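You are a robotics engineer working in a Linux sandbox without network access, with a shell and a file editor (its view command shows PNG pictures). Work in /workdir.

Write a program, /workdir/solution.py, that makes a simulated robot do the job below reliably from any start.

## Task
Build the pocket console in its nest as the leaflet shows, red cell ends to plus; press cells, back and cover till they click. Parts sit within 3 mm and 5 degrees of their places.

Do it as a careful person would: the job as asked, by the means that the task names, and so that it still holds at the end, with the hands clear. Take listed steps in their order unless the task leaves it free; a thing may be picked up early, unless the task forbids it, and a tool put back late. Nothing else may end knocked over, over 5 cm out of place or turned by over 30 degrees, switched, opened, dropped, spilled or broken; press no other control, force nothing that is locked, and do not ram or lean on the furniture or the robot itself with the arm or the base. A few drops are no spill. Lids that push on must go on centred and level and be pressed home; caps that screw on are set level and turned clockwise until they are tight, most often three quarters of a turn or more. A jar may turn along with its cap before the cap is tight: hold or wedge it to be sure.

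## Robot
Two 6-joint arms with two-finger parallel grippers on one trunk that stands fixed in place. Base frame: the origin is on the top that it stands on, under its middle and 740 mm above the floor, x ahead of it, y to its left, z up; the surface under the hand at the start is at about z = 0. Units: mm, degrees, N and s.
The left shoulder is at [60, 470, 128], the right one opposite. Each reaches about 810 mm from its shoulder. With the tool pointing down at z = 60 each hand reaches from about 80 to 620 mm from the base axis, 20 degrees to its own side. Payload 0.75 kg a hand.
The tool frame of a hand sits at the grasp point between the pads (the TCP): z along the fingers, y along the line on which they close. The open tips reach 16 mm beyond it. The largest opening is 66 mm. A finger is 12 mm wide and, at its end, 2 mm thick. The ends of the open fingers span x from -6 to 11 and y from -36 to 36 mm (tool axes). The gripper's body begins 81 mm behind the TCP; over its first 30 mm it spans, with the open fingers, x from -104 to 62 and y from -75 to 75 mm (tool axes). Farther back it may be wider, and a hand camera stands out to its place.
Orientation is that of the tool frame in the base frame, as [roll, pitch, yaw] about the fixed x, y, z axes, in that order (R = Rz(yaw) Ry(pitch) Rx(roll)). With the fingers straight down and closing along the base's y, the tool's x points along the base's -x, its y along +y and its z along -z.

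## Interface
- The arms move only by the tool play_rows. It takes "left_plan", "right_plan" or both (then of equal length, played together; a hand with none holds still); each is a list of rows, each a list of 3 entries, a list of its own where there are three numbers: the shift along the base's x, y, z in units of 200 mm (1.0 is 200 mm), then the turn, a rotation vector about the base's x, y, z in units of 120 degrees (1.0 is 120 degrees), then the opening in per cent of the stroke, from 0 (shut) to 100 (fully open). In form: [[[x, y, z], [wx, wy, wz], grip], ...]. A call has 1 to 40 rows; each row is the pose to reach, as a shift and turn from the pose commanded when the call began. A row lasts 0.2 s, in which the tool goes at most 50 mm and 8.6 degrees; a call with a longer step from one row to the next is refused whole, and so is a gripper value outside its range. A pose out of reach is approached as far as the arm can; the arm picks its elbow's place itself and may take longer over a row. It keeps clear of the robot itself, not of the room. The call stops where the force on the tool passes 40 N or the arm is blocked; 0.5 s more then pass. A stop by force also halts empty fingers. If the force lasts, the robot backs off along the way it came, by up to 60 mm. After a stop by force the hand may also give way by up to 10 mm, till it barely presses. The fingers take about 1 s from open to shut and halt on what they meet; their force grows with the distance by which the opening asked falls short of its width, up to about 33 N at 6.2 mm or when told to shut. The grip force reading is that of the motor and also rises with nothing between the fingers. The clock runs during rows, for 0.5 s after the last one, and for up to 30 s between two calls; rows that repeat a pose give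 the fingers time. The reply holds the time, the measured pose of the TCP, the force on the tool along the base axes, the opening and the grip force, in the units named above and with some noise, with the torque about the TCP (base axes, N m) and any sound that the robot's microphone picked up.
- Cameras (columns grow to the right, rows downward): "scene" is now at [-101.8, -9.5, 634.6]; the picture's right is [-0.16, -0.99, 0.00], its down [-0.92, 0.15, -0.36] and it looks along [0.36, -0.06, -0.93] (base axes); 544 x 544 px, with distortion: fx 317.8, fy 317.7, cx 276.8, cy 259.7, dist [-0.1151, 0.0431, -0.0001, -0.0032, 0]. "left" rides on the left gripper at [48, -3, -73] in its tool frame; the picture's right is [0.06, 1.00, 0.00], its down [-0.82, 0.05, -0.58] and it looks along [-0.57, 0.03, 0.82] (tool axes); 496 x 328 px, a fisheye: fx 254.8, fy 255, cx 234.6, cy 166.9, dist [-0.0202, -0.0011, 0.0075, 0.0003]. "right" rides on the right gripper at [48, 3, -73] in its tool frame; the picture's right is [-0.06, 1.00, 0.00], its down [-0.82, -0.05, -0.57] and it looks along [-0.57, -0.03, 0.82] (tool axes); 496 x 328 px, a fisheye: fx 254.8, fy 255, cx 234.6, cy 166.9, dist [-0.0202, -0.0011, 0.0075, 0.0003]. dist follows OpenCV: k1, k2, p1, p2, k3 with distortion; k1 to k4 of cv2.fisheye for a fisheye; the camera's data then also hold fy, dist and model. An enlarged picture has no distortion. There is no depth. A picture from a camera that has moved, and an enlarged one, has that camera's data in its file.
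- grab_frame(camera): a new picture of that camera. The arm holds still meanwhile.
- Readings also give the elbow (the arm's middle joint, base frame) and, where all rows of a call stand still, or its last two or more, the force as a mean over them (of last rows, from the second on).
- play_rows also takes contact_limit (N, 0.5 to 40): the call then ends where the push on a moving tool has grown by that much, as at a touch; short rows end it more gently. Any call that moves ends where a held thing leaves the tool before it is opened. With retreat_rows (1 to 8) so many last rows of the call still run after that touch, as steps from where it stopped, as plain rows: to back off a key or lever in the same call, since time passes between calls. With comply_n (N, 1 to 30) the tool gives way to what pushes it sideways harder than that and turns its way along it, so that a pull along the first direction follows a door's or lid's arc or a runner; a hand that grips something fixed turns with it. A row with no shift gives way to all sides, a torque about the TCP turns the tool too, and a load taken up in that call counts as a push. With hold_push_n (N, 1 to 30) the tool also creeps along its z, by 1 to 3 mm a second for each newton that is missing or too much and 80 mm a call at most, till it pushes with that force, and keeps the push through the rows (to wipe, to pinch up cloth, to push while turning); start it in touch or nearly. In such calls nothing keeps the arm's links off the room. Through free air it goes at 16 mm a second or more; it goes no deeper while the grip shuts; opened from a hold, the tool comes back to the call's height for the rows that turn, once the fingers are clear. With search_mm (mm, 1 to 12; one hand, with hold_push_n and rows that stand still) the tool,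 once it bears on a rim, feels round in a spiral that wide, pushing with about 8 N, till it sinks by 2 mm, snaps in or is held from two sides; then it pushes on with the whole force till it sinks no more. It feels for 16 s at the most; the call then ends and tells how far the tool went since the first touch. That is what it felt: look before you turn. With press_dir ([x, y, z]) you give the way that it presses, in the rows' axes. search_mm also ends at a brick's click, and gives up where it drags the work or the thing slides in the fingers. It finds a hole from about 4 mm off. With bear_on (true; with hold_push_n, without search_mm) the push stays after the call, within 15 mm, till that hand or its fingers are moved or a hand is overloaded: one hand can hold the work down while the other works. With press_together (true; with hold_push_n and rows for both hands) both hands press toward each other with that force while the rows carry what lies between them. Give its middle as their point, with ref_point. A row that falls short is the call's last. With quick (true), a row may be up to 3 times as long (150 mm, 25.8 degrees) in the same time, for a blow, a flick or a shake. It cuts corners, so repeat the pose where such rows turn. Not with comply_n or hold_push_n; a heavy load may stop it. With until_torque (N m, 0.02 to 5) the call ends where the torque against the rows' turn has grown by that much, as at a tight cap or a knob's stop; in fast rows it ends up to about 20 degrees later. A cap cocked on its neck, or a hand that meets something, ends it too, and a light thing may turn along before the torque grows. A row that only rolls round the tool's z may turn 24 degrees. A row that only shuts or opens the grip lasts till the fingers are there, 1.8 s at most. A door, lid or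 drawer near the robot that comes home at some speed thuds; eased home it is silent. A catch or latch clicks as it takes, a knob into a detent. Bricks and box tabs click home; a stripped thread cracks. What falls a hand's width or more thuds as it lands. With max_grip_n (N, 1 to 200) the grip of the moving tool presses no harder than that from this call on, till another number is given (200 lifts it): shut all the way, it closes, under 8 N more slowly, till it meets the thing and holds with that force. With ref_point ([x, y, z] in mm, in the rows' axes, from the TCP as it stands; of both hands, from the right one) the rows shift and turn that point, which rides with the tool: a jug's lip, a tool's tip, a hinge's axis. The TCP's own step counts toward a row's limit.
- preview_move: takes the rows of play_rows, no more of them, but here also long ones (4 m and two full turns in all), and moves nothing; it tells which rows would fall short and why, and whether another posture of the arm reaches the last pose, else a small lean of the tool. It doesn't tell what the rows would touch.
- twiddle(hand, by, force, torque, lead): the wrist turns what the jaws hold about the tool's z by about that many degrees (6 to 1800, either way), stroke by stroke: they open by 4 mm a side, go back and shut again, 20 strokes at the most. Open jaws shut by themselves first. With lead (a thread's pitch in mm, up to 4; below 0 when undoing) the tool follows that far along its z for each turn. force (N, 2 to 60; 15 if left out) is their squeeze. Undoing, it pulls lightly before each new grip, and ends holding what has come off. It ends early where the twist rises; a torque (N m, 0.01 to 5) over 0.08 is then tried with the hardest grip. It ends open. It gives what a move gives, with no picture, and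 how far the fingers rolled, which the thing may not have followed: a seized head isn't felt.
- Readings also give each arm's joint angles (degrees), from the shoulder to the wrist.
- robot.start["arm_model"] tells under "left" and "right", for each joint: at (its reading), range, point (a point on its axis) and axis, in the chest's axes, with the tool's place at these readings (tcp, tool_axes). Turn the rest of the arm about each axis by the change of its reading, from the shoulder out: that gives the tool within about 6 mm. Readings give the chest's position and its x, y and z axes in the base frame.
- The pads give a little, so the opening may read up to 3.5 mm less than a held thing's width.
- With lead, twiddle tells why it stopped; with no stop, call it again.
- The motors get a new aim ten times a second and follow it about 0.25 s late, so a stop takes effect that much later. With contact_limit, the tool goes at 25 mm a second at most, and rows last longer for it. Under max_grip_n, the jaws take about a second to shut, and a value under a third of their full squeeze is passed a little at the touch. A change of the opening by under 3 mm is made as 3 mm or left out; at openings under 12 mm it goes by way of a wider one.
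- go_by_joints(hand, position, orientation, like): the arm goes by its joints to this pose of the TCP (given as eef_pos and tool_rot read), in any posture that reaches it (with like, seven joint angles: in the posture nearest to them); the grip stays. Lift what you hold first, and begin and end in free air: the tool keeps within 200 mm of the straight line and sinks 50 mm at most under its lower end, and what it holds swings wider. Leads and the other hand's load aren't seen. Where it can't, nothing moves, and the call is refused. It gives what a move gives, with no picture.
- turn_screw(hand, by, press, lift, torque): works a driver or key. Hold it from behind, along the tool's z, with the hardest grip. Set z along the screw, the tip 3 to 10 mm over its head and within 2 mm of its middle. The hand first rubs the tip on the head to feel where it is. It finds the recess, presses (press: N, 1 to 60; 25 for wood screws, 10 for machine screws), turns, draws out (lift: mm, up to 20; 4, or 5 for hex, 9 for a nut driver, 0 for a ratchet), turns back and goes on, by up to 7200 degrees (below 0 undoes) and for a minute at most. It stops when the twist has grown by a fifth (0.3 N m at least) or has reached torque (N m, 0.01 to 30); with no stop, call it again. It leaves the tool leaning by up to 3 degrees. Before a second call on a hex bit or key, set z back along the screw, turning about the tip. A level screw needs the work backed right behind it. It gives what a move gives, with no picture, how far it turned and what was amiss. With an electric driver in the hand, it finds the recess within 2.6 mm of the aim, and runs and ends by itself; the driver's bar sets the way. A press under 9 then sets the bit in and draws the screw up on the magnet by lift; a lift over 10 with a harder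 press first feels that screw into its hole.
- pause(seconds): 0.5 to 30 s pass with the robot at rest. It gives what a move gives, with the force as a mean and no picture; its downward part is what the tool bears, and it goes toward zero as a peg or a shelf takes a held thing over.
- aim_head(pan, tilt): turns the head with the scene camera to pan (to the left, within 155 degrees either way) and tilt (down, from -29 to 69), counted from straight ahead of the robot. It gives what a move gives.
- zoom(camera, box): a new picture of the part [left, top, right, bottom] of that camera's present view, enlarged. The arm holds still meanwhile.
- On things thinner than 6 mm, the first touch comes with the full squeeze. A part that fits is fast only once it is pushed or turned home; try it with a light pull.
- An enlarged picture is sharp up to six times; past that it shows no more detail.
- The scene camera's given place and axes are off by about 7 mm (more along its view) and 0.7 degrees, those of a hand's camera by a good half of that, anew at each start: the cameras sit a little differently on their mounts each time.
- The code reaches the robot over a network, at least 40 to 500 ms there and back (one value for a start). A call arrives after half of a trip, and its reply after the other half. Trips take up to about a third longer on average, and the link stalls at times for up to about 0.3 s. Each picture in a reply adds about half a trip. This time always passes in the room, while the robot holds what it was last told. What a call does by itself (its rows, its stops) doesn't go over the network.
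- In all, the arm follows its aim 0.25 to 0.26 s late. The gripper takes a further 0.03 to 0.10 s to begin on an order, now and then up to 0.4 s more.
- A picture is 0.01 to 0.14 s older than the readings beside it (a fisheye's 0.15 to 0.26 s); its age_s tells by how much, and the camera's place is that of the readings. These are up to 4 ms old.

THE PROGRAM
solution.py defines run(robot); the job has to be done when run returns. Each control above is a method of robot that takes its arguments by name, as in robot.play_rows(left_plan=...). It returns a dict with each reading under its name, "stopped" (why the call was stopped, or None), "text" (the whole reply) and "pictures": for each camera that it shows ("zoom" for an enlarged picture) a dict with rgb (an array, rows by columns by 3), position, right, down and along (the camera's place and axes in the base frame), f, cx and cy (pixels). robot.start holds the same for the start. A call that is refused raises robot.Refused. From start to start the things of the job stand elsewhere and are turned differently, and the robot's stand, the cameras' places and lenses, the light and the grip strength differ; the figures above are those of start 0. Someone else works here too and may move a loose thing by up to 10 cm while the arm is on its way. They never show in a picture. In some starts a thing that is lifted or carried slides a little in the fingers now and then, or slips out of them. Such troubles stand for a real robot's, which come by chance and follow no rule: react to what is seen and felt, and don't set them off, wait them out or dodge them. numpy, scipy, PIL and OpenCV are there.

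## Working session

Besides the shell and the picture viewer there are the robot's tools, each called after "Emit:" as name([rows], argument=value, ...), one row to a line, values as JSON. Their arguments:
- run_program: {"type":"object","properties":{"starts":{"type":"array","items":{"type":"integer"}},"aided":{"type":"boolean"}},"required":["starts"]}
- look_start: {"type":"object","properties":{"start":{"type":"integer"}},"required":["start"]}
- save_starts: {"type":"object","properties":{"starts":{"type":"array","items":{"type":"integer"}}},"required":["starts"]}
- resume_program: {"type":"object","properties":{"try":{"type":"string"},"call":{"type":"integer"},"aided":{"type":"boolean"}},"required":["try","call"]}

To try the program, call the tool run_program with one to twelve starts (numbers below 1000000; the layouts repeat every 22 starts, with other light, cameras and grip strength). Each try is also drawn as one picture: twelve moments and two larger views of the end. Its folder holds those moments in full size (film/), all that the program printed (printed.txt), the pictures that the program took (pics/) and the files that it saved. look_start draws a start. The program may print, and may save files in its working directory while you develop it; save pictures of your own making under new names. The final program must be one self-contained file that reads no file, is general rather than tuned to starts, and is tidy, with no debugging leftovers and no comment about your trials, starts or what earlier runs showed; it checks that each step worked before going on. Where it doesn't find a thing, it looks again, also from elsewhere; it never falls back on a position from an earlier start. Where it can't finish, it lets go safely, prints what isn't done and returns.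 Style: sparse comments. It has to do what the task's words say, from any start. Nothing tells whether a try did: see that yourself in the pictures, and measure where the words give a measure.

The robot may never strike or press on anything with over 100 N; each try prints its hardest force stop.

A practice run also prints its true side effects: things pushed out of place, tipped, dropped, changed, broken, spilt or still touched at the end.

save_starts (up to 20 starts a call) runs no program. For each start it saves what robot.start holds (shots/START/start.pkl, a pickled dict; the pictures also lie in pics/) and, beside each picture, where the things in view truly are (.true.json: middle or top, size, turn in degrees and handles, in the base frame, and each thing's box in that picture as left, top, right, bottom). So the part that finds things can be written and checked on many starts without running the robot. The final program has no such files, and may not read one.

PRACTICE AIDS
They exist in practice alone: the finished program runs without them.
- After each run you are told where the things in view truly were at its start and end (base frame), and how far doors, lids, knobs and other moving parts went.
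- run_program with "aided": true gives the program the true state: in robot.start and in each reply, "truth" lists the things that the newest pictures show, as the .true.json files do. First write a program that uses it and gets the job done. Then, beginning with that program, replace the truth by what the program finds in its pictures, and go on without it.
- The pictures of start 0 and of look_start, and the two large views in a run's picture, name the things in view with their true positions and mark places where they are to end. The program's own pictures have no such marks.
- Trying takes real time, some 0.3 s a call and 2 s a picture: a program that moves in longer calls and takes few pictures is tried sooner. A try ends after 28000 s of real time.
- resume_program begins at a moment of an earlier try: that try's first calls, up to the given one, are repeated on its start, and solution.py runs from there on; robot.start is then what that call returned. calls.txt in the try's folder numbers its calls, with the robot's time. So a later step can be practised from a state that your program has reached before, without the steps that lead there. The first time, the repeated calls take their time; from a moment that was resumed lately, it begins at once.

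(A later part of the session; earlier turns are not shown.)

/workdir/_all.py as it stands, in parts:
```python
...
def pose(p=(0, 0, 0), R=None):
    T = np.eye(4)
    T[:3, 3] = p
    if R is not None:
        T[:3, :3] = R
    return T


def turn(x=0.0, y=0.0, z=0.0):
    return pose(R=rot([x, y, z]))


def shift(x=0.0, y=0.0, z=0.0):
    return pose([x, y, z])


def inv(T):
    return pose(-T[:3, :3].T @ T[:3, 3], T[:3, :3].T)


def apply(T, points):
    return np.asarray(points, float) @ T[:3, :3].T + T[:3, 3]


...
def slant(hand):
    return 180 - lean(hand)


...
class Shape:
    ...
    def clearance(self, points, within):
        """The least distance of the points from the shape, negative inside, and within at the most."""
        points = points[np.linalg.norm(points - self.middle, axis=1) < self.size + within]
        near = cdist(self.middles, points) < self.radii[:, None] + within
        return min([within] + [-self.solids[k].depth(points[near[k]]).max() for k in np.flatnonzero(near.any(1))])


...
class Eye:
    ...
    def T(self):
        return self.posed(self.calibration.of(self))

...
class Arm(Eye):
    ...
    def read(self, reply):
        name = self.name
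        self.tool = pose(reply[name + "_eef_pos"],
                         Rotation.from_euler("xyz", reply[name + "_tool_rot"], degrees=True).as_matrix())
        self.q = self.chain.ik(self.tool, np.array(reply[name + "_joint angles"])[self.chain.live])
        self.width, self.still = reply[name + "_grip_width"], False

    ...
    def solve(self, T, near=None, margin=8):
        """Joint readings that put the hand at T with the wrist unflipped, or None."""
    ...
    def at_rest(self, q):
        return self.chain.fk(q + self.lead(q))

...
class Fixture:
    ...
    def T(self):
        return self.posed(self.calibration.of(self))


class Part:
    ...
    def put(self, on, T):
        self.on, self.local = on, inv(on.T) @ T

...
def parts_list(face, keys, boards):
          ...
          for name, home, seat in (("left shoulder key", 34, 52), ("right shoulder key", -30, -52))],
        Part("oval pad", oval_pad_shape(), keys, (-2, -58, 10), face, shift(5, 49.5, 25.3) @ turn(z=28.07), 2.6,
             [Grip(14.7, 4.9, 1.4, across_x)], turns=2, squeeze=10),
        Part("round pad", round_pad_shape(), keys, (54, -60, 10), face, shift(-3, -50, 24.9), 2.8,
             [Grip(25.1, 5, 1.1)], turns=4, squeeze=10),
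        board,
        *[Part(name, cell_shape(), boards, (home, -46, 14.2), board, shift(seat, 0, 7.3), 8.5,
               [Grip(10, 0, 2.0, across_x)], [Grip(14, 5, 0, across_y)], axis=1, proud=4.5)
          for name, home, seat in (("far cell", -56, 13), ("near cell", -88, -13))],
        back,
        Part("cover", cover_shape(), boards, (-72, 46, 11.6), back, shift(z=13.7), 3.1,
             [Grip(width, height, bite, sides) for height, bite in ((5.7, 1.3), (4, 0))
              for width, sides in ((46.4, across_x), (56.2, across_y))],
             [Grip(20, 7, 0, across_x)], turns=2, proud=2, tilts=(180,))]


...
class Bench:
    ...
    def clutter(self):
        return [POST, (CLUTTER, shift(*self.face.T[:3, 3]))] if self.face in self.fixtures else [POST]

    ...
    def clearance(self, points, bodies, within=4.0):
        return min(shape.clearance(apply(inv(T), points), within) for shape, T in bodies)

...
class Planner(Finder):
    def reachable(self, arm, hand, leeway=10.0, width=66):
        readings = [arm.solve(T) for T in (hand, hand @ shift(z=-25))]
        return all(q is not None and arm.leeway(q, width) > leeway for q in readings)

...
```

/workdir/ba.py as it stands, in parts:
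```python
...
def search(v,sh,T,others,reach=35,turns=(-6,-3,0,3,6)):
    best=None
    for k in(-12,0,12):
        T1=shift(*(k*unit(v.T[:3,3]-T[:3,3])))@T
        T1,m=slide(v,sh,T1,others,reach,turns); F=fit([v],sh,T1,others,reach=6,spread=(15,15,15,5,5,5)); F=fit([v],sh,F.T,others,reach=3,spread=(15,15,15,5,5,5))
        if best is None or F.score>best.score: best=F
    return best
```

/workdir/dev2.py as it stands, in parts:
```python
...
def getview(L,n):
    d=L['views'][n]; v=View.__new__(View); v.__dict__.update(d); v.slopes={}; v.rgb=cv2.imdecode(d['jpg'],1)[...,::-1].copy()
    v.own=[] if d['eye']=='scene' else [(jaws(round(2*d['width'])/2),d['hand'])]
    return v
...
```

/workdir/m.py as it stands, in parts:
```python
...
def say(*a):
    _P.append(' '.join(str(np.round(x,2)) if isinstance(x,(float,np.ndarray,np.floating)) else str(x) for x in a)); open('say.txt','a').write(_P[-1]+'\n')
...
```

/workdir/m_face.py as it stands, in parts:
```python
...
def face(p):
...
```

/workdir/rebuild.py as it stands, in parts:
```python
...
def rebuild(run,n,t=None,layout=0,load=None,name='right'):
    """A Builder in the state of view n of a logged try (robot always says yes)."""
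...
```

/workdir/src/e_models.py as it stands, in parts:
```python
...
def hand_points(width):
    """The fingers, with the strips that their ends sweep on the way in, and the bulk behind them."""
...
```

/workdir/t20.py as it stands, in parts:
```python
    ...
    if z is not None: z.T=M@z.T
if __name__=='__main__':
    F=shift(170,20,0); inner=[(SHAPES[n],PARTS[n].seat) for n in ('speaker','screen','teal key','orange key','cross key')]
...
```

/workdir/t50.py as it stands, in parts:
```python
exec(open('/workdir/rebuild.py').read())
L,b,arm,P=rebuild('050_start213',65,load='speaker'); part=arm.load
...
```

View /workdir/v/a.png

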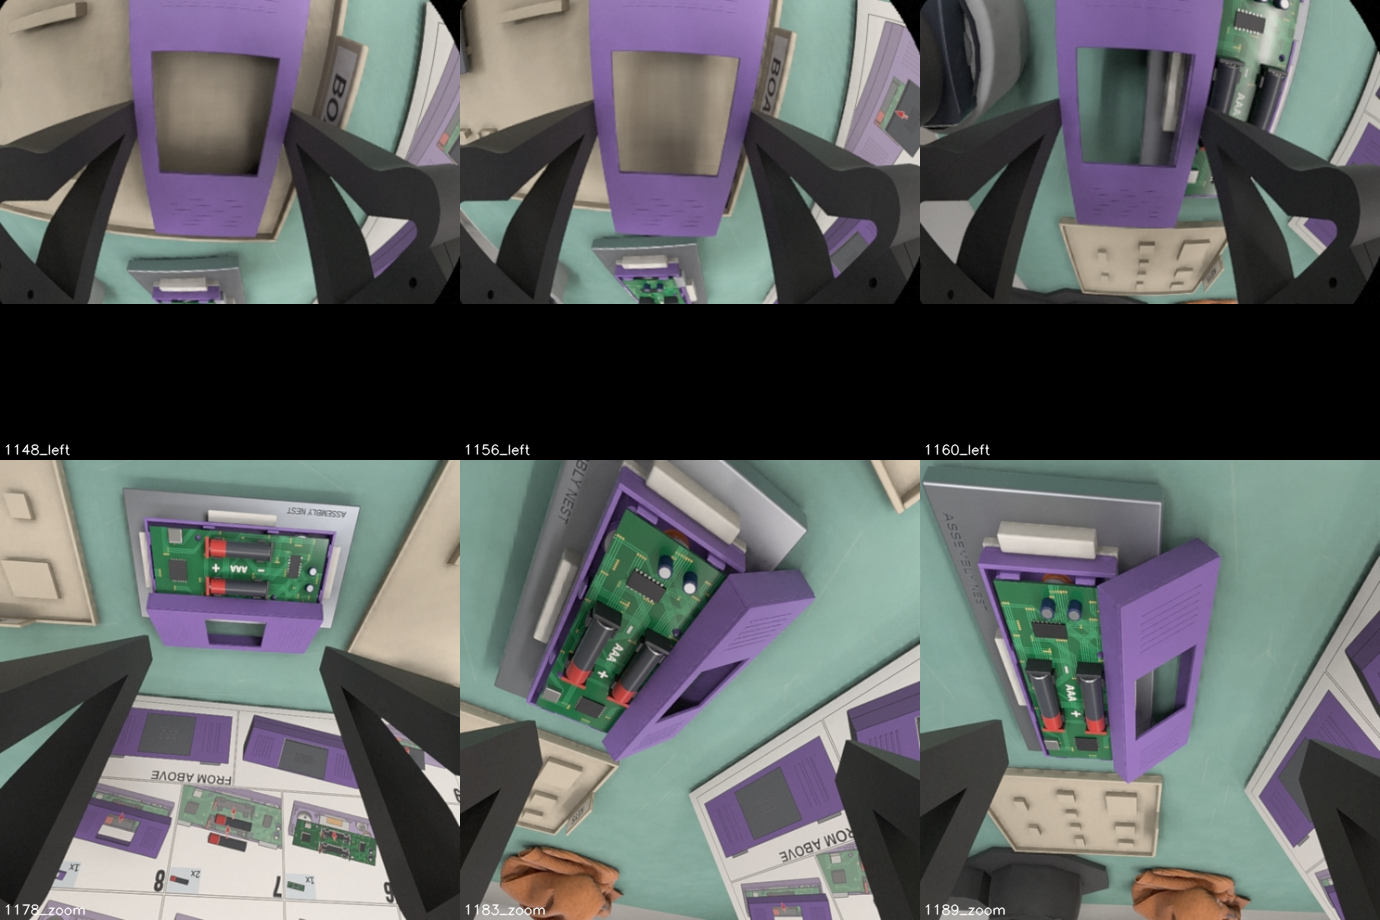

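```bash
cd /workdir && sed -n '139,183p' src/e_models.py; grep -n "pick left back\|pick left board" runs/050_start212/say.txt; cat > t52.py <<'E'
exec(open('/workdir/rebuild.py').read())
import re
def state(tag='back',run='050_start212',layout=14):
    l=[l for l in open(f'/workdir/runs/{run}/say.txt') if f'choose_grasp left {tag}' in l][0]
    n=int(re.search(r'#(\d+)',l).group(1))+1
    L,b,arm,P=rebuild(run,n,layout=layout,name='left')
    if tag=='back':
        v=getview(L,n)
        for k in ('board','far cell','near cell'):
            p=P[k]; p.put(p.base,p.base.T@p.seat)
    arm.q=arm.solve(arm.stand_by); arm.width=arm.opening=66; arm.command=arm.at_rest(arm.q)
    return b,arm,P
if __name__=='__main__':
    b,arm,P=state(); p=P['back']; print(b.face.T[:3,3])
    for sx,tilt in ((49,43),(-49,-43)):
        p.put(b.face,b.face.T@shift(sx,-1,26)@turn(y=tilt)@shift(*-p.shape.middle))
        print('sunk',b.clearance(apply(p.T,p.points),b.bodies(p)))
        bodies=b.bodies(p)
        for roll in (0,8,16,24,-8):
          for g in p.grips:
            for side in g.sides:
              for pitch in (0,20,-20):
                hand=p.T@g.hand(side,pitch); hand=shift(*hand[:3,3])@turn(y=-np.sign(tilt)*roll)@pose(R=hand[:3,:3]); f,bulk=hand_points(66)
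                if g.centre[1]==0 or (roll in(0,16) and pitch==0): print(sx,roll,g.centre[1],side,pitch,'slant %.0f'%slant(hand),'reach',b.reachable(arm,hand,-2),'fing %.1f bulk %.1f clutter %.1f own %.1f'%(b.clearance(apply(hand,f),bodies),b.clearance(apply(hand,bulk),bodies,60),b.clearance(apply(hand,bulk),b.clutter(),60),p.shape.clearance(apply(inv(p.T)@hand,f),3))) if b.reachable(arm,hand,-2) or pitch==0 and roll==0 else None
E
OMP_NUM_THREADS=1 python t52.py
```

```text
@lru_cache(maxsize=None)
def jaws(width):
    """Both fingers in the hand's frame, whose origin lies between their ends."""
    solids = []
    for s in SIGNS:
        def cut(x0, x1, y0, y1):
            return [(x, s * (width / 2 + y)) for x, y in ((x0, y0), (x1, y0), (x1, y1), (x0, y1))]
        waist = cut(-19.3, 13.1, 3.95, 19.5)
        solids += [prism(waist, -40, 0, BLACK, cut(-5.04, 5.04, -0.13, 1.45)),
                   prism(cut(-27, 18, 6.2, 24), -62, -40, BLACK, waist, traced=False),
                   prism(cut(10, 27, 6, 24), -68, -54, BLACK, cut(10, 25, 5.5, 23), traced=False)]
    shape = Shape(solids)
    outer = shape.edges[:, :2, 2].max(1) > -39
    shape.edges, shape.hollow = shape.edges[outer], shape.hollow[outer]
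    return shape


def skin(solid, pitch, part=1.0):
    """Points all over a solid's sides, from its high end over the given part of its length."""
    length, points = np.linalg.norm(solid.high - solid.low, axis=1).max() * part, []
    for s in np.linspace(0, part, 2 + int(length / pitch)):
        ring = solid.high + s * (solid.low - solid.high)
        for a, b in zip(ring, np.roll(ring, -1, 0)):
            points.append(np.linspace(a, b, 1 + int(np.linalg.norm(b - a) / pitch), endpoint=False))
    return np.vstack(points)


@lru_cache(maxsize=None)
def hand_points(width):
    """The fingers, with the strips that their ends sweep on the way in, and the bulk behind them."""
    fingers = jaws(width).solids
    swept = [block(-5, 5, s * width / 2, s * (width / 2 + 0.1), -12, 0) for s in SIGNS]
    bulk = [block(-108, 58, -75, 75, -127, -96), block(-40, 40, -40, 40, -230, -127),
            slab(0, 0, 42, 42, -25, 0).moved(shift(44, 0, -88) @ turn(y=-35))]
    return (np.vstack([skin(f, 1.3, 0.3) for f in fingers[::3]] + [skin(s, 2.0) for s in swept]
                      + [skin(f, 5.0) for f in fingers]), np.vstack([skin(b, 18.0) for b in bulk]))


TABLE = Shape([block(-400, 900, -900, 900, -30, 0, MAT, traced=False)]), np.eye(4)
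FEET = Shape([prism(circle(60, y, r, 8), z0, z1, traced=False) for y in (-470, 470)
              for r, z0, z1 in ((105, 0, 12.5), (65, 12.5, 80))] + [disc(0, 0, 48, 0, 40, traced=False)]), np.eye(4)
POST = Shape([disc(0, 0, 34, 40, 600)]), np.eye(4)
CLUTTER = Shape([prism(rectangle(148, 430, -310, 350), 0, 270, top=rectangle(220, 430, -310, 350)),
                 prism(rectangle(60, 215, -610, -398), 0, 100, top=rectangle(85, 190, -580, -425)),
                 block(50, 190, 450, 590, 0, 45)])  # room for the leaflet and the heaps of cloth, from the nest
351: 967+22 #198  pick left board [16] -> None
453:1223+23 #242  pick left back [16] -> None
[170.86 -28.84  -0.07]
sunk 0.1532169640808938
49 0 0 -90 0 slant 43 reach False fing 2.2 bulk 44.8 clutter -41.6 own 3.0
49 0 0 -90 -20 slant 47 reach True fing 1.0 bulk 26.1 clutter -41.6 own 3.0
49 0 0 90 0 slant 43 reach False fing 2.2 bulk 44.8 clutter -41.6 own 3.0
49 0 0 90 20 slant 47 reach True fing 1.0 bulk 13.6 clutter -41.6 own 3.0
49 0 53 -90 0 slant 43 reach True fing 2.2 bulk 44.8 clutter -42.5 own 3.0
49 0 53 90 0 slant 43 reach True fing 2.2 bulk 44.8 clutter -42.5 own 3.0
49 0 -53 -90 0 slant 43 reach False fing 2.2 bulk 44.8 clutter -40.8 own 3.0
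49 0 -53 90 0 slant 43 reach False fing 2.2 bulk 44.8 clutter -40.8 own 3.0
49 8 0 -90 0 slant 35 reach True fing 4.0 bulk 60.0 clutter -14.6 own 2.8
49 8 0 -90 -20 slant 40 reach True fing 2.5 bulk 40.6 clutter -20.7 own 2.9
49 8 0 90 0 slant 35 reach True fing 4.0 bulk 60.0 clutter -14.6 own 2.8
49 8 0 90 20 slant 40 reach True fing 2.5 bulk 26.7 clutter -15.5 own 2.9
49 16 0 -90 0 slant 27 reach True fing 0.1 bulk 60.0 clutter 1.8 own 2.3
49 16 0 -90 -20 slant 33 reach True fing -0.7 bulk 41.5 clutter -2.7 own 2.2
49 16 0 90 0 slant 27 reach True fing 0.1 bulk 60.0 clutter 1.1 own 2.3
49 16 0 90 20 slant 33 reach True fing -0.7 bulk 33.1 clutter 0.2 own 2.2
49 16 53 -90 0 slant 27 reach True fing 4.0 bulk 60.0 clutter 0.9 own 2.3
49 16 53 90 0 slant 27 reach True fing 4.0 bulk 59.4 clutter 0.2 own 2.3
49 24 0 -90 0 slant 19 reach True fing -2.2 bulk 60.0 clutter 18.0 own 2.6
49 24 0 -90 -20 slant 27 reach True fing -3.1 bulk 39.6 clutter 17.4 own 2.6
49 24 0 90 0 slant 19 reach True fing -2.2 bulk 60.0 clutter 17.3 own 2.6
49 24 0 90 20 slant 27 reach True fing -3.2 bulk 34.1 clutter 18.0 own 2.6
49 -8 0 -90 -20 slant 54 reach True fing -2.1 bulk 11.6 clutter -65.8 own 2.9
49 -8 0 90 20 slant 54 reach True fing -2.1 bulk 0.7 clutter -65.8 own 2.9
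sunk 0.1532169640808938
-49 0 0 -90 0 slant 43 reach True fing -7.8 bulk 4.8 clutter -28.1 own 3.0
-49 0 0 -90 20 slant 47 reach True fing -4.2 bulk 3.5 clutter -26.5 own 3.0
-49 0 0 -90 -20 slant 47 reach True fing -8.2 bulk -5.6 clutter -29.1 own 3.0
-49 0 0 90 0 slant 43 reach True fing -7.8 bulk 4.8 clutter -28.1 own 3.0
-49 0 0 90 20 slant 47 reach True fing -6.8 bulk -5.6 clutter -29.1 own 3.0
-49 0 0 90 -20 slant 47 reach True fing -3.7 bulk 3.4 clutter -18.0 own 3.0
-49 0 53 -90 0 slant 43 reach True fing -7.8 bulk 4.8 clutter -28.5 own 3.0
-49 0 53 90 0 slant 43 reach True fing -7.8 bulk 4.8 clutter -28.5 own 3.0
-49 0 -53 -90 0 slant 43 reach True fing 2.2 bulk 4.8 clutter -11.7 own 3.0
-49 0 -53 90 0 slant 43 reach True fing 2.2 bulk 4.8 clutter -16.1 own 3.0
-49 8 0 -90 0 slant 35 reach True fing -2.2 bulk 21.2 clutter -30.4 own 2.8
-49 8 0 -90 20 slant 40 reach True fing 1.9 bulk 19.0 clutter -29.0 own 2.9
-49 8 0 -90 -20 slant 40 reach True fing -2.6 bulk 4.9 clutter -30.9 own 2.9
-49 8 0 90 0 slant 35 reach True fing -1.2 bulk 21.1 clutter -30.5 own 2.8
-49 8 0 90 20 slant 40 reach True fing -2.6 bulk 4.9 clutter -30.8 own 2.9
-49 16 0 -90 0 slant 27 reach True fing 0.1 bulk 36.9 clutter -31.2 own 2.3
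-49 16 0 -90 20 slant 33 reach True fing -0.7 bulk 29.8 clutter -26.8 own 2.2
-49 16 0 -90 -20 slant 33 reach True fing -0.7 bulk 16.3 clutter -30.2 own 2.3
-49 16 0 90 0 slant 27 reach True fing 0.1 bulk 36.7 clutter -31.4 own 2.3
-49 16 0 90 20 slant 33 reach True fing -0.7 bulk 16.5 clutter -30.2 own 2.3
-49 16 53 -90 0 slant 27 reach True fing 4.0 bulk 37.0 clutter -31.6 own 2.3
-49 16 53 90 0 slant 27 reach True fing 4.0 bulk 37.0 clutter -31.5 own 2.3
-49 16 -53 -90 0 slant 27 reach True fing 2.2 bulk 36.9 clutter -12.3 own 2.3
-49 24 0 -90 0 slant 19 reach True fing -2.2 bulk 50.3 clutter -24.0 own 2.6
-49 24 0 -90 20 slant 27 reach True fing -2.8 bulk 39.0 clutter -19.5 own 2.6
-49 24 0 -90 -20 slant 28 reach True fing -3.1 bulk 27.3 clutter -21.8 own 2.5
-49 24 0 90 20 slant 28 reach True fing -3.2 bulk 27.3 clutter -21.8 own 2.5
-49 -8 0 -90 0 slant 51 reach True fing -14.1 bulk -12.2 clutter -30.6 own 2.8
-49 -8 0 -90 -20 slant 54 reach True fing -8.2 bulk -17.4 clutter -28.3 own 2.9
-49 -8 0 90 0 slant 51 reach True fing -9.5 bulk -12.2 clutter -30.6 own 2.8
-49 -8 0 90 20 slant 54 reach True fing -11.0 bulk -17.4 clutter -28.3 own 2.9
-49 -8 0 90 -20 slant 54 reach True fing -7.3 bulk -10.4 clutter -7.3 own 2.9
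```

```bash
cd /workdir && sed -n '1,122p' src/d_shape.py
```

```text
# ---------------------------------------------------------------- solid models

class Solid:
    """A convex body between two outlines with equally many corners, less any holes."""

    def __init__(self, low, high, colour=None, holes=(), traced=True):
        self.low, self.high = np.array(low, float), np.array(high, float)
        self.colour, self.holes, self.traced = colour, list(holes), traced
        corners = np.vstack([self.low, self.high])
        self.middle = corners.mean(0)
        self.radius = np.linalg.norm(corners - self.middle, axis=1).max()
        low2, high2 = np.roll(self.low, -1, 0), np.roll(self.high, -1, 0)
        caps = [np.cross(ring, np.roll(ring, -1, 0)).sum(0) for ring in (self.low, self.high)]
        normals = unit(np.vstack([np.cross(high2 - self.low, self.high - low2), caps]))
        on = np.vstack([(self.low + high2) / 2, self.low.mean(0), self.high.mean(0)])
        self.normals = normals * np.where(np.sum(normals * (on - self.middle), 1) < 0, -1, 1)[:, None]
        self.offsets = (corners @ self.normals.T).max(0)
        n = len(self.low)
        side = self.normals[:n]
        self.edges = np.concatenate([
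            np.stack([self.high, high2, side, np.tile(self.normals[-1], (n, 1))], 1),
            np.stack([self.low, low2, side, np.tile(self.normals[-2], (n, 1))], 1),
            np.stack([self.low, self.high, side, np.roll(side, 1, 0)], 1)])
        if np.linalg.norm(self.high.mean(0) - self.low.mean(0)) < 0.15:
            self.edges = self.edges[:n]

    def moved(self, T):
        return Solid(apply(T, self.low), apply(T, self.high), self.colour,
                     [h.moved(T) for h in self.holes], self.traced)

    def span(self, origin, rays):
        slope = rays @ self.normals.T
        t = (self.offsets - self.normals @ origin) / np.where(np.abs(slope) < 1e-9, 1e-9, slope)
        ins, outs = np.where(slope < -1e-9, t, -1e9), np.where(slope >= -1e-9, t, 1e9)
        return ins.max(1), outs.min(1), ins.argmax(1), outs.argmin(1)

    def hit(self, origin, rays):
        t, end, face, _ = self.span(origin, rays)
        normal = self.normals[face]
        spans = [(h, *h.span(origin, rays)) for h in self.holes]
        for hole, a, b, _, out in spans * min(len(spans), 2):
            through = (a <= t + 1e-2) & (b > t) & (b > a)
            t = np.where(through, b, t)
            normal[through] = -hole.normals[out[through]]
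        return np.where((t < end - 2e-2) & (t > 0), t, np.inf), normal

    def depth(self, points):
        """How far points lie inside (negative: at least that far outside)."""
        d = (self.offsets - points @ self.normals.T).min(-1)
        for hole in self.holes:
            d = np.minimum(d, -hole.depth(points))
        return d


def prism(outline, z0, z1, colour=None, top=None, **more):
    outline = np.asarray(outline, float)
    top = outline if top is None else np.asarray(top, float)
    return Solid(np.c_[outline, np.full(len(outline), z0)], np.c_[top, np.full(len(top), z1)], colour, **more)


def rectangle(x0, x1, y0, y1):
    return [(x0, y0), (x1, y0), (x1, y1), (x0, y1)]


def block(x0, x1, y0, y1, z0, z1, colour=None, **more):
    return prism(rectangle(x0, x1, y0, y1), z0, z1, colour, **more)


def slab(x, y, dx, dy, z0, z1, colour=None, **more):
    return block(x - dx / 2, x + dx / 2, y - dy / 2, y + dy / 2, z0, z1, colour, **more)


def circle(x, y, r, n=32):
    a = (np.arange(n) + 0.5) * 2 * np.pi / n
    return np.c_[np.cos(a), np.sin(a)] * r * (1 + 3.3 / n ** 2) + (x, y)


def disc(x, y, r, z0, z1, colour=None, r1=None, **more):
    n = 32 if r > 4 else 20
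    return prism(circle(x, y, r, n), z0, z1, colour, circle(x, y, r1 or r, n), **more)


class Shape:
    def __init__(self, solids):
        self.solids = solids
        self.middles = np.array([s.middle for s in solids])
        self.radii = np.array([s.radius for s in solids])
        traced = [(p, p is not s) for s in solids if s.traced for p in [s] + s.holes if p.traced]
        self.edges = np.concatenate([p.edges for p, _ in traced]) if traced else np.zeros((0, 4, 3))
        self.hollow = np.concatenate([np.full(len(p.edges), h) for p, h in traced] + [np.zeros(0, bool)])
        self.corners = np.vstack([np.vstack([s.low, s.high]) for s in solids])
        self.middle = (self.corners.min(0) + self.corners.max(0)) / 2
        self.size = np.linalg.norm(self.corners - self.middle, axis=1).max()

    def clearance(self, points, within):
        """The least distance of the points from the shape, negative inside, and within at the most."""
        points = points[np.linalg.norm(points - self.middle, axis=1) < self.size + within]
        near = cdist(self.middles, points) < self.radii[:, None] + within
        return min([within] + [-self.solids[k].depth(points[near[k]]).max() for k in np.flatnonzero(near.any(1))])


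def cast(bodies, origin, rays):
    """Distance, shaded colour and body number of what each ray meets; bodies are (shape, pose)."""
    distance, colour, owner = np.full(len(rays), np.inf), np.full((len(rays), 3), np.nan), np.full(len(rays), -1)
    for number, (shape, T) in enumerate(bodies):
        o, d = apply(inv(T), origin), rays @ T[:3, :3]
        to = shape.middle - o
        passing = np.flatnonzero(to @ to - (d @ to) ** 2 < shape.size ** 2)
        to = shape.middles - o
        near = np.sum(to ** 2, 1) - (d[passing] @ to.T) ** 2 < shape.radii ** 2
        for k in np.flatnonzero(near.any(0)):
            solid, which = shape.solids[k], passing[near[:, k]]
            t, normal = solid.hit(o, d[which])
            first = t < distance[which]
            which = which[first]
            distance[which], owner[which] = t[first], number
            light = 0.62 + 0.38 * (normal[first] @ T[2, :3])
            colour[which] = np.nan if solid.colour is None else np.outer(light, solid.colour)
    return distance, colour, owner
```

```bash
cd /workdir && cat snap/f8/*.py | cmp - solution.py && echo "solution.py == f8" && wc -l solution.py && python -m pyflakes solution.py 2>&1 | head; awk 'length>120' solution.py | wc -l; grep -n "open(\|pickle\|imwrite\|np.save\|np.load\|truth\|print(" solution.py; grep -n "#" solution.py | head -80; ls runs | tail -15
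```

```text
solution.py == f8
2226 solution.py
python3.13: No module named pyflakes
0
2225:        print(f"Stopped because {trouble}. Not fitted: {', '.join(part.name for part in todo)}.")
19:# ---------------------------------------------------------------- geometry
134:# ---------------------------------------------------------------- pictures
185:# ---------------------------------------------------------------- solid models
306:# ---------------------------------------------------------------- fitting models to edges
501:# ---------------------------------------------------------------- finding things by colour
582:# ---------------------------------------------------------------- the kit
583:# Frames: x away from the robot, y to its left, z up, each part as it lies in the finished console.
762:                 block(50, 190, 450, 590, 0, 45)])  # room for the leaflet and the heaps of cloth, from the nest
765:# ---------------------------------------------------------------- how a loose part lies
869:# ---------------------------------------------------------------- the arms
1316:# ---------------------------------------------------------------- the things on the bench
1483:    # ---- moving
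1548:    # ---- fixtures
1607:                self.calibration.enter(fixture, place, [1.5, 1.5, 0.3, 1])  # something lies on it
1626:# ---------------------------------------------------------------- finding and measuring parts
1743:# ---------------------------------------------------------------- handling
1891:# ---------------------------------------------------------------- the job
1906:        by_foot = np.linalg.norm((part.middle - arm.base)[:2]) < 160  # the robot lets narrow jaws come nearer to it
1924:        if left > min(len(part.misses), 3):  # where there is no room for a full bite, a shallower one has to do
2029:            if part.name != "board":  # it hides the whole face
2079:            with suppress(Trouble):  # the robot's own stop on force ends the hardest press
055_start229
056_start229
057_start229
058_start234
058_start235
058_start236
058_start237
058_start238
058_start239
058_start240
058_start241
058_start242
058_start243
058_start247
058_start251
```

```bash
cd /workdir && ls src && wc -l src/*.py && grep -n "def parts_list" -A60 src/g_bench.py && cat t52.py
```

```text
a_geom.py
b_kin.py
c_cam.py
d_shape.py
d_tint.py
e_models.py
e_pose.py
f_arm.py
g_bench.py
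h_parts.py
i_plan.py
j_job.py
    91 src/a_geom.py
    40 src/b_kin.py
    51 src/c_cam.py
   316 src/d_shape.py
    81 src/d_tint.py
   183 src/e_models.py
   104 src/e_pose.py
   447 src/f_arm.py
   310 src/g_bench.py
   117 src/h_parts.py
   148 src/i_plan.py
   338 src/j_job.py
  2226 total
73:def parts_list(face, keys, boards):
74-    """The parts in the leaflet's order."""
75-    across_x, across_y = (-90, 90), (0, 180)
76-    key_grips = [Grip(12.6, 8.5, 1.6), Grip(12.6, 9.6, 1.4), Grip(12.6, 6.6, 1.2), Grip(11, 5.5, 1.5, endwise=True)]
77-    board = Part("board", board_shape(), boards, (2, 0, 14.4), face, shift(z=33.3), 3.9,
78-                 [Grip(49.4, 7, 1.5, across_y, x=x) for x in (13, -13)])
79-    back = Part("back", back_shape(), boards, (76, 0, 4), face, shift(z=WALL), 3,
80-                [Grip(57.8, 10, 2, across_x, y=y) for y in (0, 53, -53)],
81-                [Grip(49, 16.6, 0, across_x), Grip(40, 16.6, 0, across_x, y=45), Grip(40, 16.6, 0, across_x, y=-45)],
82-                turns=2, proud=2.5)
83-    return [
84-        Part("speaker", speaker_shape(), keys, None, face, shift(-16, 47, FLOOR), 2.6,
85-             [Grip(12, 6.7, 1.3), Grip(18, 2.4, 1.3), Grip(8.1, 4, 1.5, endwise=True)], axis=2),
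86-        Part("screen", screen_shape(), keys, (52, 46, 10), face, shift(z=FLOOR), 3.8,
87-             [Grip(49.5, 4.2, 1.7, across_y), Grip(39.5, 4.2, 1.7, across_x)]),
88-        *[Part(name, round_key_shape(paint), keys, None, face, shift(x, y, 16.8), 5.3, key_grips, axis=2, drop=2)
89-          for name, paint, x, y in (("teal key", TEAL, 9, 42), ("orange key", ORANGE, 1, 57))],
90-        Part("cross key", cross_key_shape(), keys, None, face, shift(-3, -50, 16.95), 5.2,
91-             [Grip(25, 9.4, 1.5), Grip(25, 8.2, 1.6), Grip(11, 5.5, 1.5, endwise=True)], turns=4, pitch=-20, drop=1),
92-        *[Part(name, shoulder_key_shape(), keys, (-50.5, home, 10), face, shift(27.55, seat, FLOOR), 9.9,
93-               [Grip(7.75, 6.5, 1.7, across_x), Grip(21.2, 4.7, 0.5, across_y, x=3),
94-                Grip(25.8, 4.7, 1.2, across_y, x=-2.5)], tilts=(-25, -10, 10, 25), shaky=True)
95-          for name, home, seat in (("left shoulder key", 34, 52), ("right shoulder key", -30, -52))],
96-        Part("oval pad", oval_pad_shape(), keys, (-2, -58, 10), face, shift(5, 49.5, 25.3) @ turn(z=28.07), 2.6,
97-             [Grip(14.7, 4.9, 1.4, across_x)], turns=2, squeeze=10),
98-        Part("round pad", round_pad_shape(), keys, (54, -60, 10), face, shift(-3, -50, 24.9), 2.8,
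99-             [Grip(25.1, 5, 1.1)], turns=4, squeeze=10),
100-        board,
101-        *[Part(name, cell_shape(), boards, (home, -46, 14.2), board, shift(seat, 0, 7.3), 8.5,
102-               [Grip(10, 0, 2.0, across_x)], [Grip(14, 5, 0, across_y)], axis=1, proud=4.5)
103-          for name, home, seat in (("far cell", -56, 13), ("near cell", -88, -13))],
104-        back,
105-        Part("cover", cover_shape(), boards, (-72, 46, 11.6), back, shift(z=13.7), 3.1,
106-             [Grip(width, height, bite, sides) for height, bite in ((5.7, 1.3), (4, 0))
107-              for width, sides in ((46.4, across_x), (56.2, across_y))],
108-             [Grip(20, 7, 0, across_x)], turns=2, proud=2, tilts=(180,))]
109-
110-
111-GOOD = 0.62
112-YAWS = np.array([0, 30, -30, 60, -60, 90, -90, 120, -120, 150, -150, 180])
113-
114-
115-def vantage(point, distance, yaw, slant):
116-    """The hand's pose whose camera sees a point over the fingers, slant degrees from the upright."""
117-    T = turn(z=yaw) @ turn(y=20 - slant) @ DOWN
118-    seen = np.array([44, 0, -88]) + rot([0, -20, 0]) @ [0, 0, distance]
119-    return pose(point - T[:3, :3] @ seen, T[:3, :3])
120-
121-
122-class Bench:
123-    """What stands where, and how to get a hand there and look at it."""
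124-
125-    def __init__(self, robot):
126-        self.robot, self.calibration = robot, Calibration()
127-        self.head = Head(robot, self.calibration)
128-        self.face = Fixture("face", self.calibration, face_shape(), nest_shape())
129-        self.keys = Fixture("key tray", self.calibration, key_tray_shape())
130-        self.boards = Fixture("board tray", self.calibration, board_tray_shape())
131-        self.left = Arm(robot, "left", self.calibration, self.boards)
132-        self.right = self.busy = Arm(robot, "right", self.calibration, self.keys)
133-        self.fixtures, self.parts = [], parts_list(self.face, self.keys, self.boards)
exec(open('/workdir/rebuild.py').read())
import re
def state(tag='back',run='050_start212',layout=14):
    l=[l for l in open(f'/workdir/runs/{run}/say.txt') if f'choose_grasp left {tag}' in l][0]
    n=int(re.search(r'#(\d+)',l).group(1))+1
    L,b,arm,P=rebuild(run,n,layout=layout,name='left')
    if tag=='back':
        v=getview(L,n)
        for k in ('board','far cell','near cell'):
            p=P[k]; p.put(p.base,p.base.T@p.seat)
    arm.q=arm.solve(arm.stand_by); arm.width=arm.opening=66; arm.command=arm.at_rest(arm.q)
    return b,arm,P
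if __name__=='__main__':
    b,arm,P=state(); p=P['back']; print(b.face.T[:3,3])
    for sx,tilt in ((49,43),(-49,-43)):
        p.put(b.face,b.face.T@shift(sx,-1,26)@turn(y=tilt)@shift(*-p.shape.middle))
        print('sunk',b.clearance(apply(p.T,p.points),b.bodies(p)))
        bodies=b.bodies(p)
        for roll in (0,8,16,24,-8):
          for g in p.grips:
            for side in g.sides:
              for pitch in (0,20,-20):
                hand=p.T@g.hand(side,pitch); hand=shift(*hand[:3,3])@turn(y=-np.sign(tilt)*roll)@pose(R=hand[:3,:3]); f,bulk=hand_points(66)
                if g.centre[1]==0 or (roll in(0,16) and pitch==0): print(sx,roll,g.centre[1],side,pitch,'slant %.0f'%slant(hand),'reach',b.reachable(arm,hand,-2),'fing %.1f bulk %.1f clutter %.1f own %.1f'%(b.clearance(apply(hand,f),bodies),b.clearance(apply(hand,bulk),bodies,60),b.clearance(apply(hand,bulk),b.clutter(),60),p.shape.clearance(apply(inv(p.T)@hand,f),3))) if b.reachable(arm,hand,-2) or pitch==0 and roll==0 else None
```

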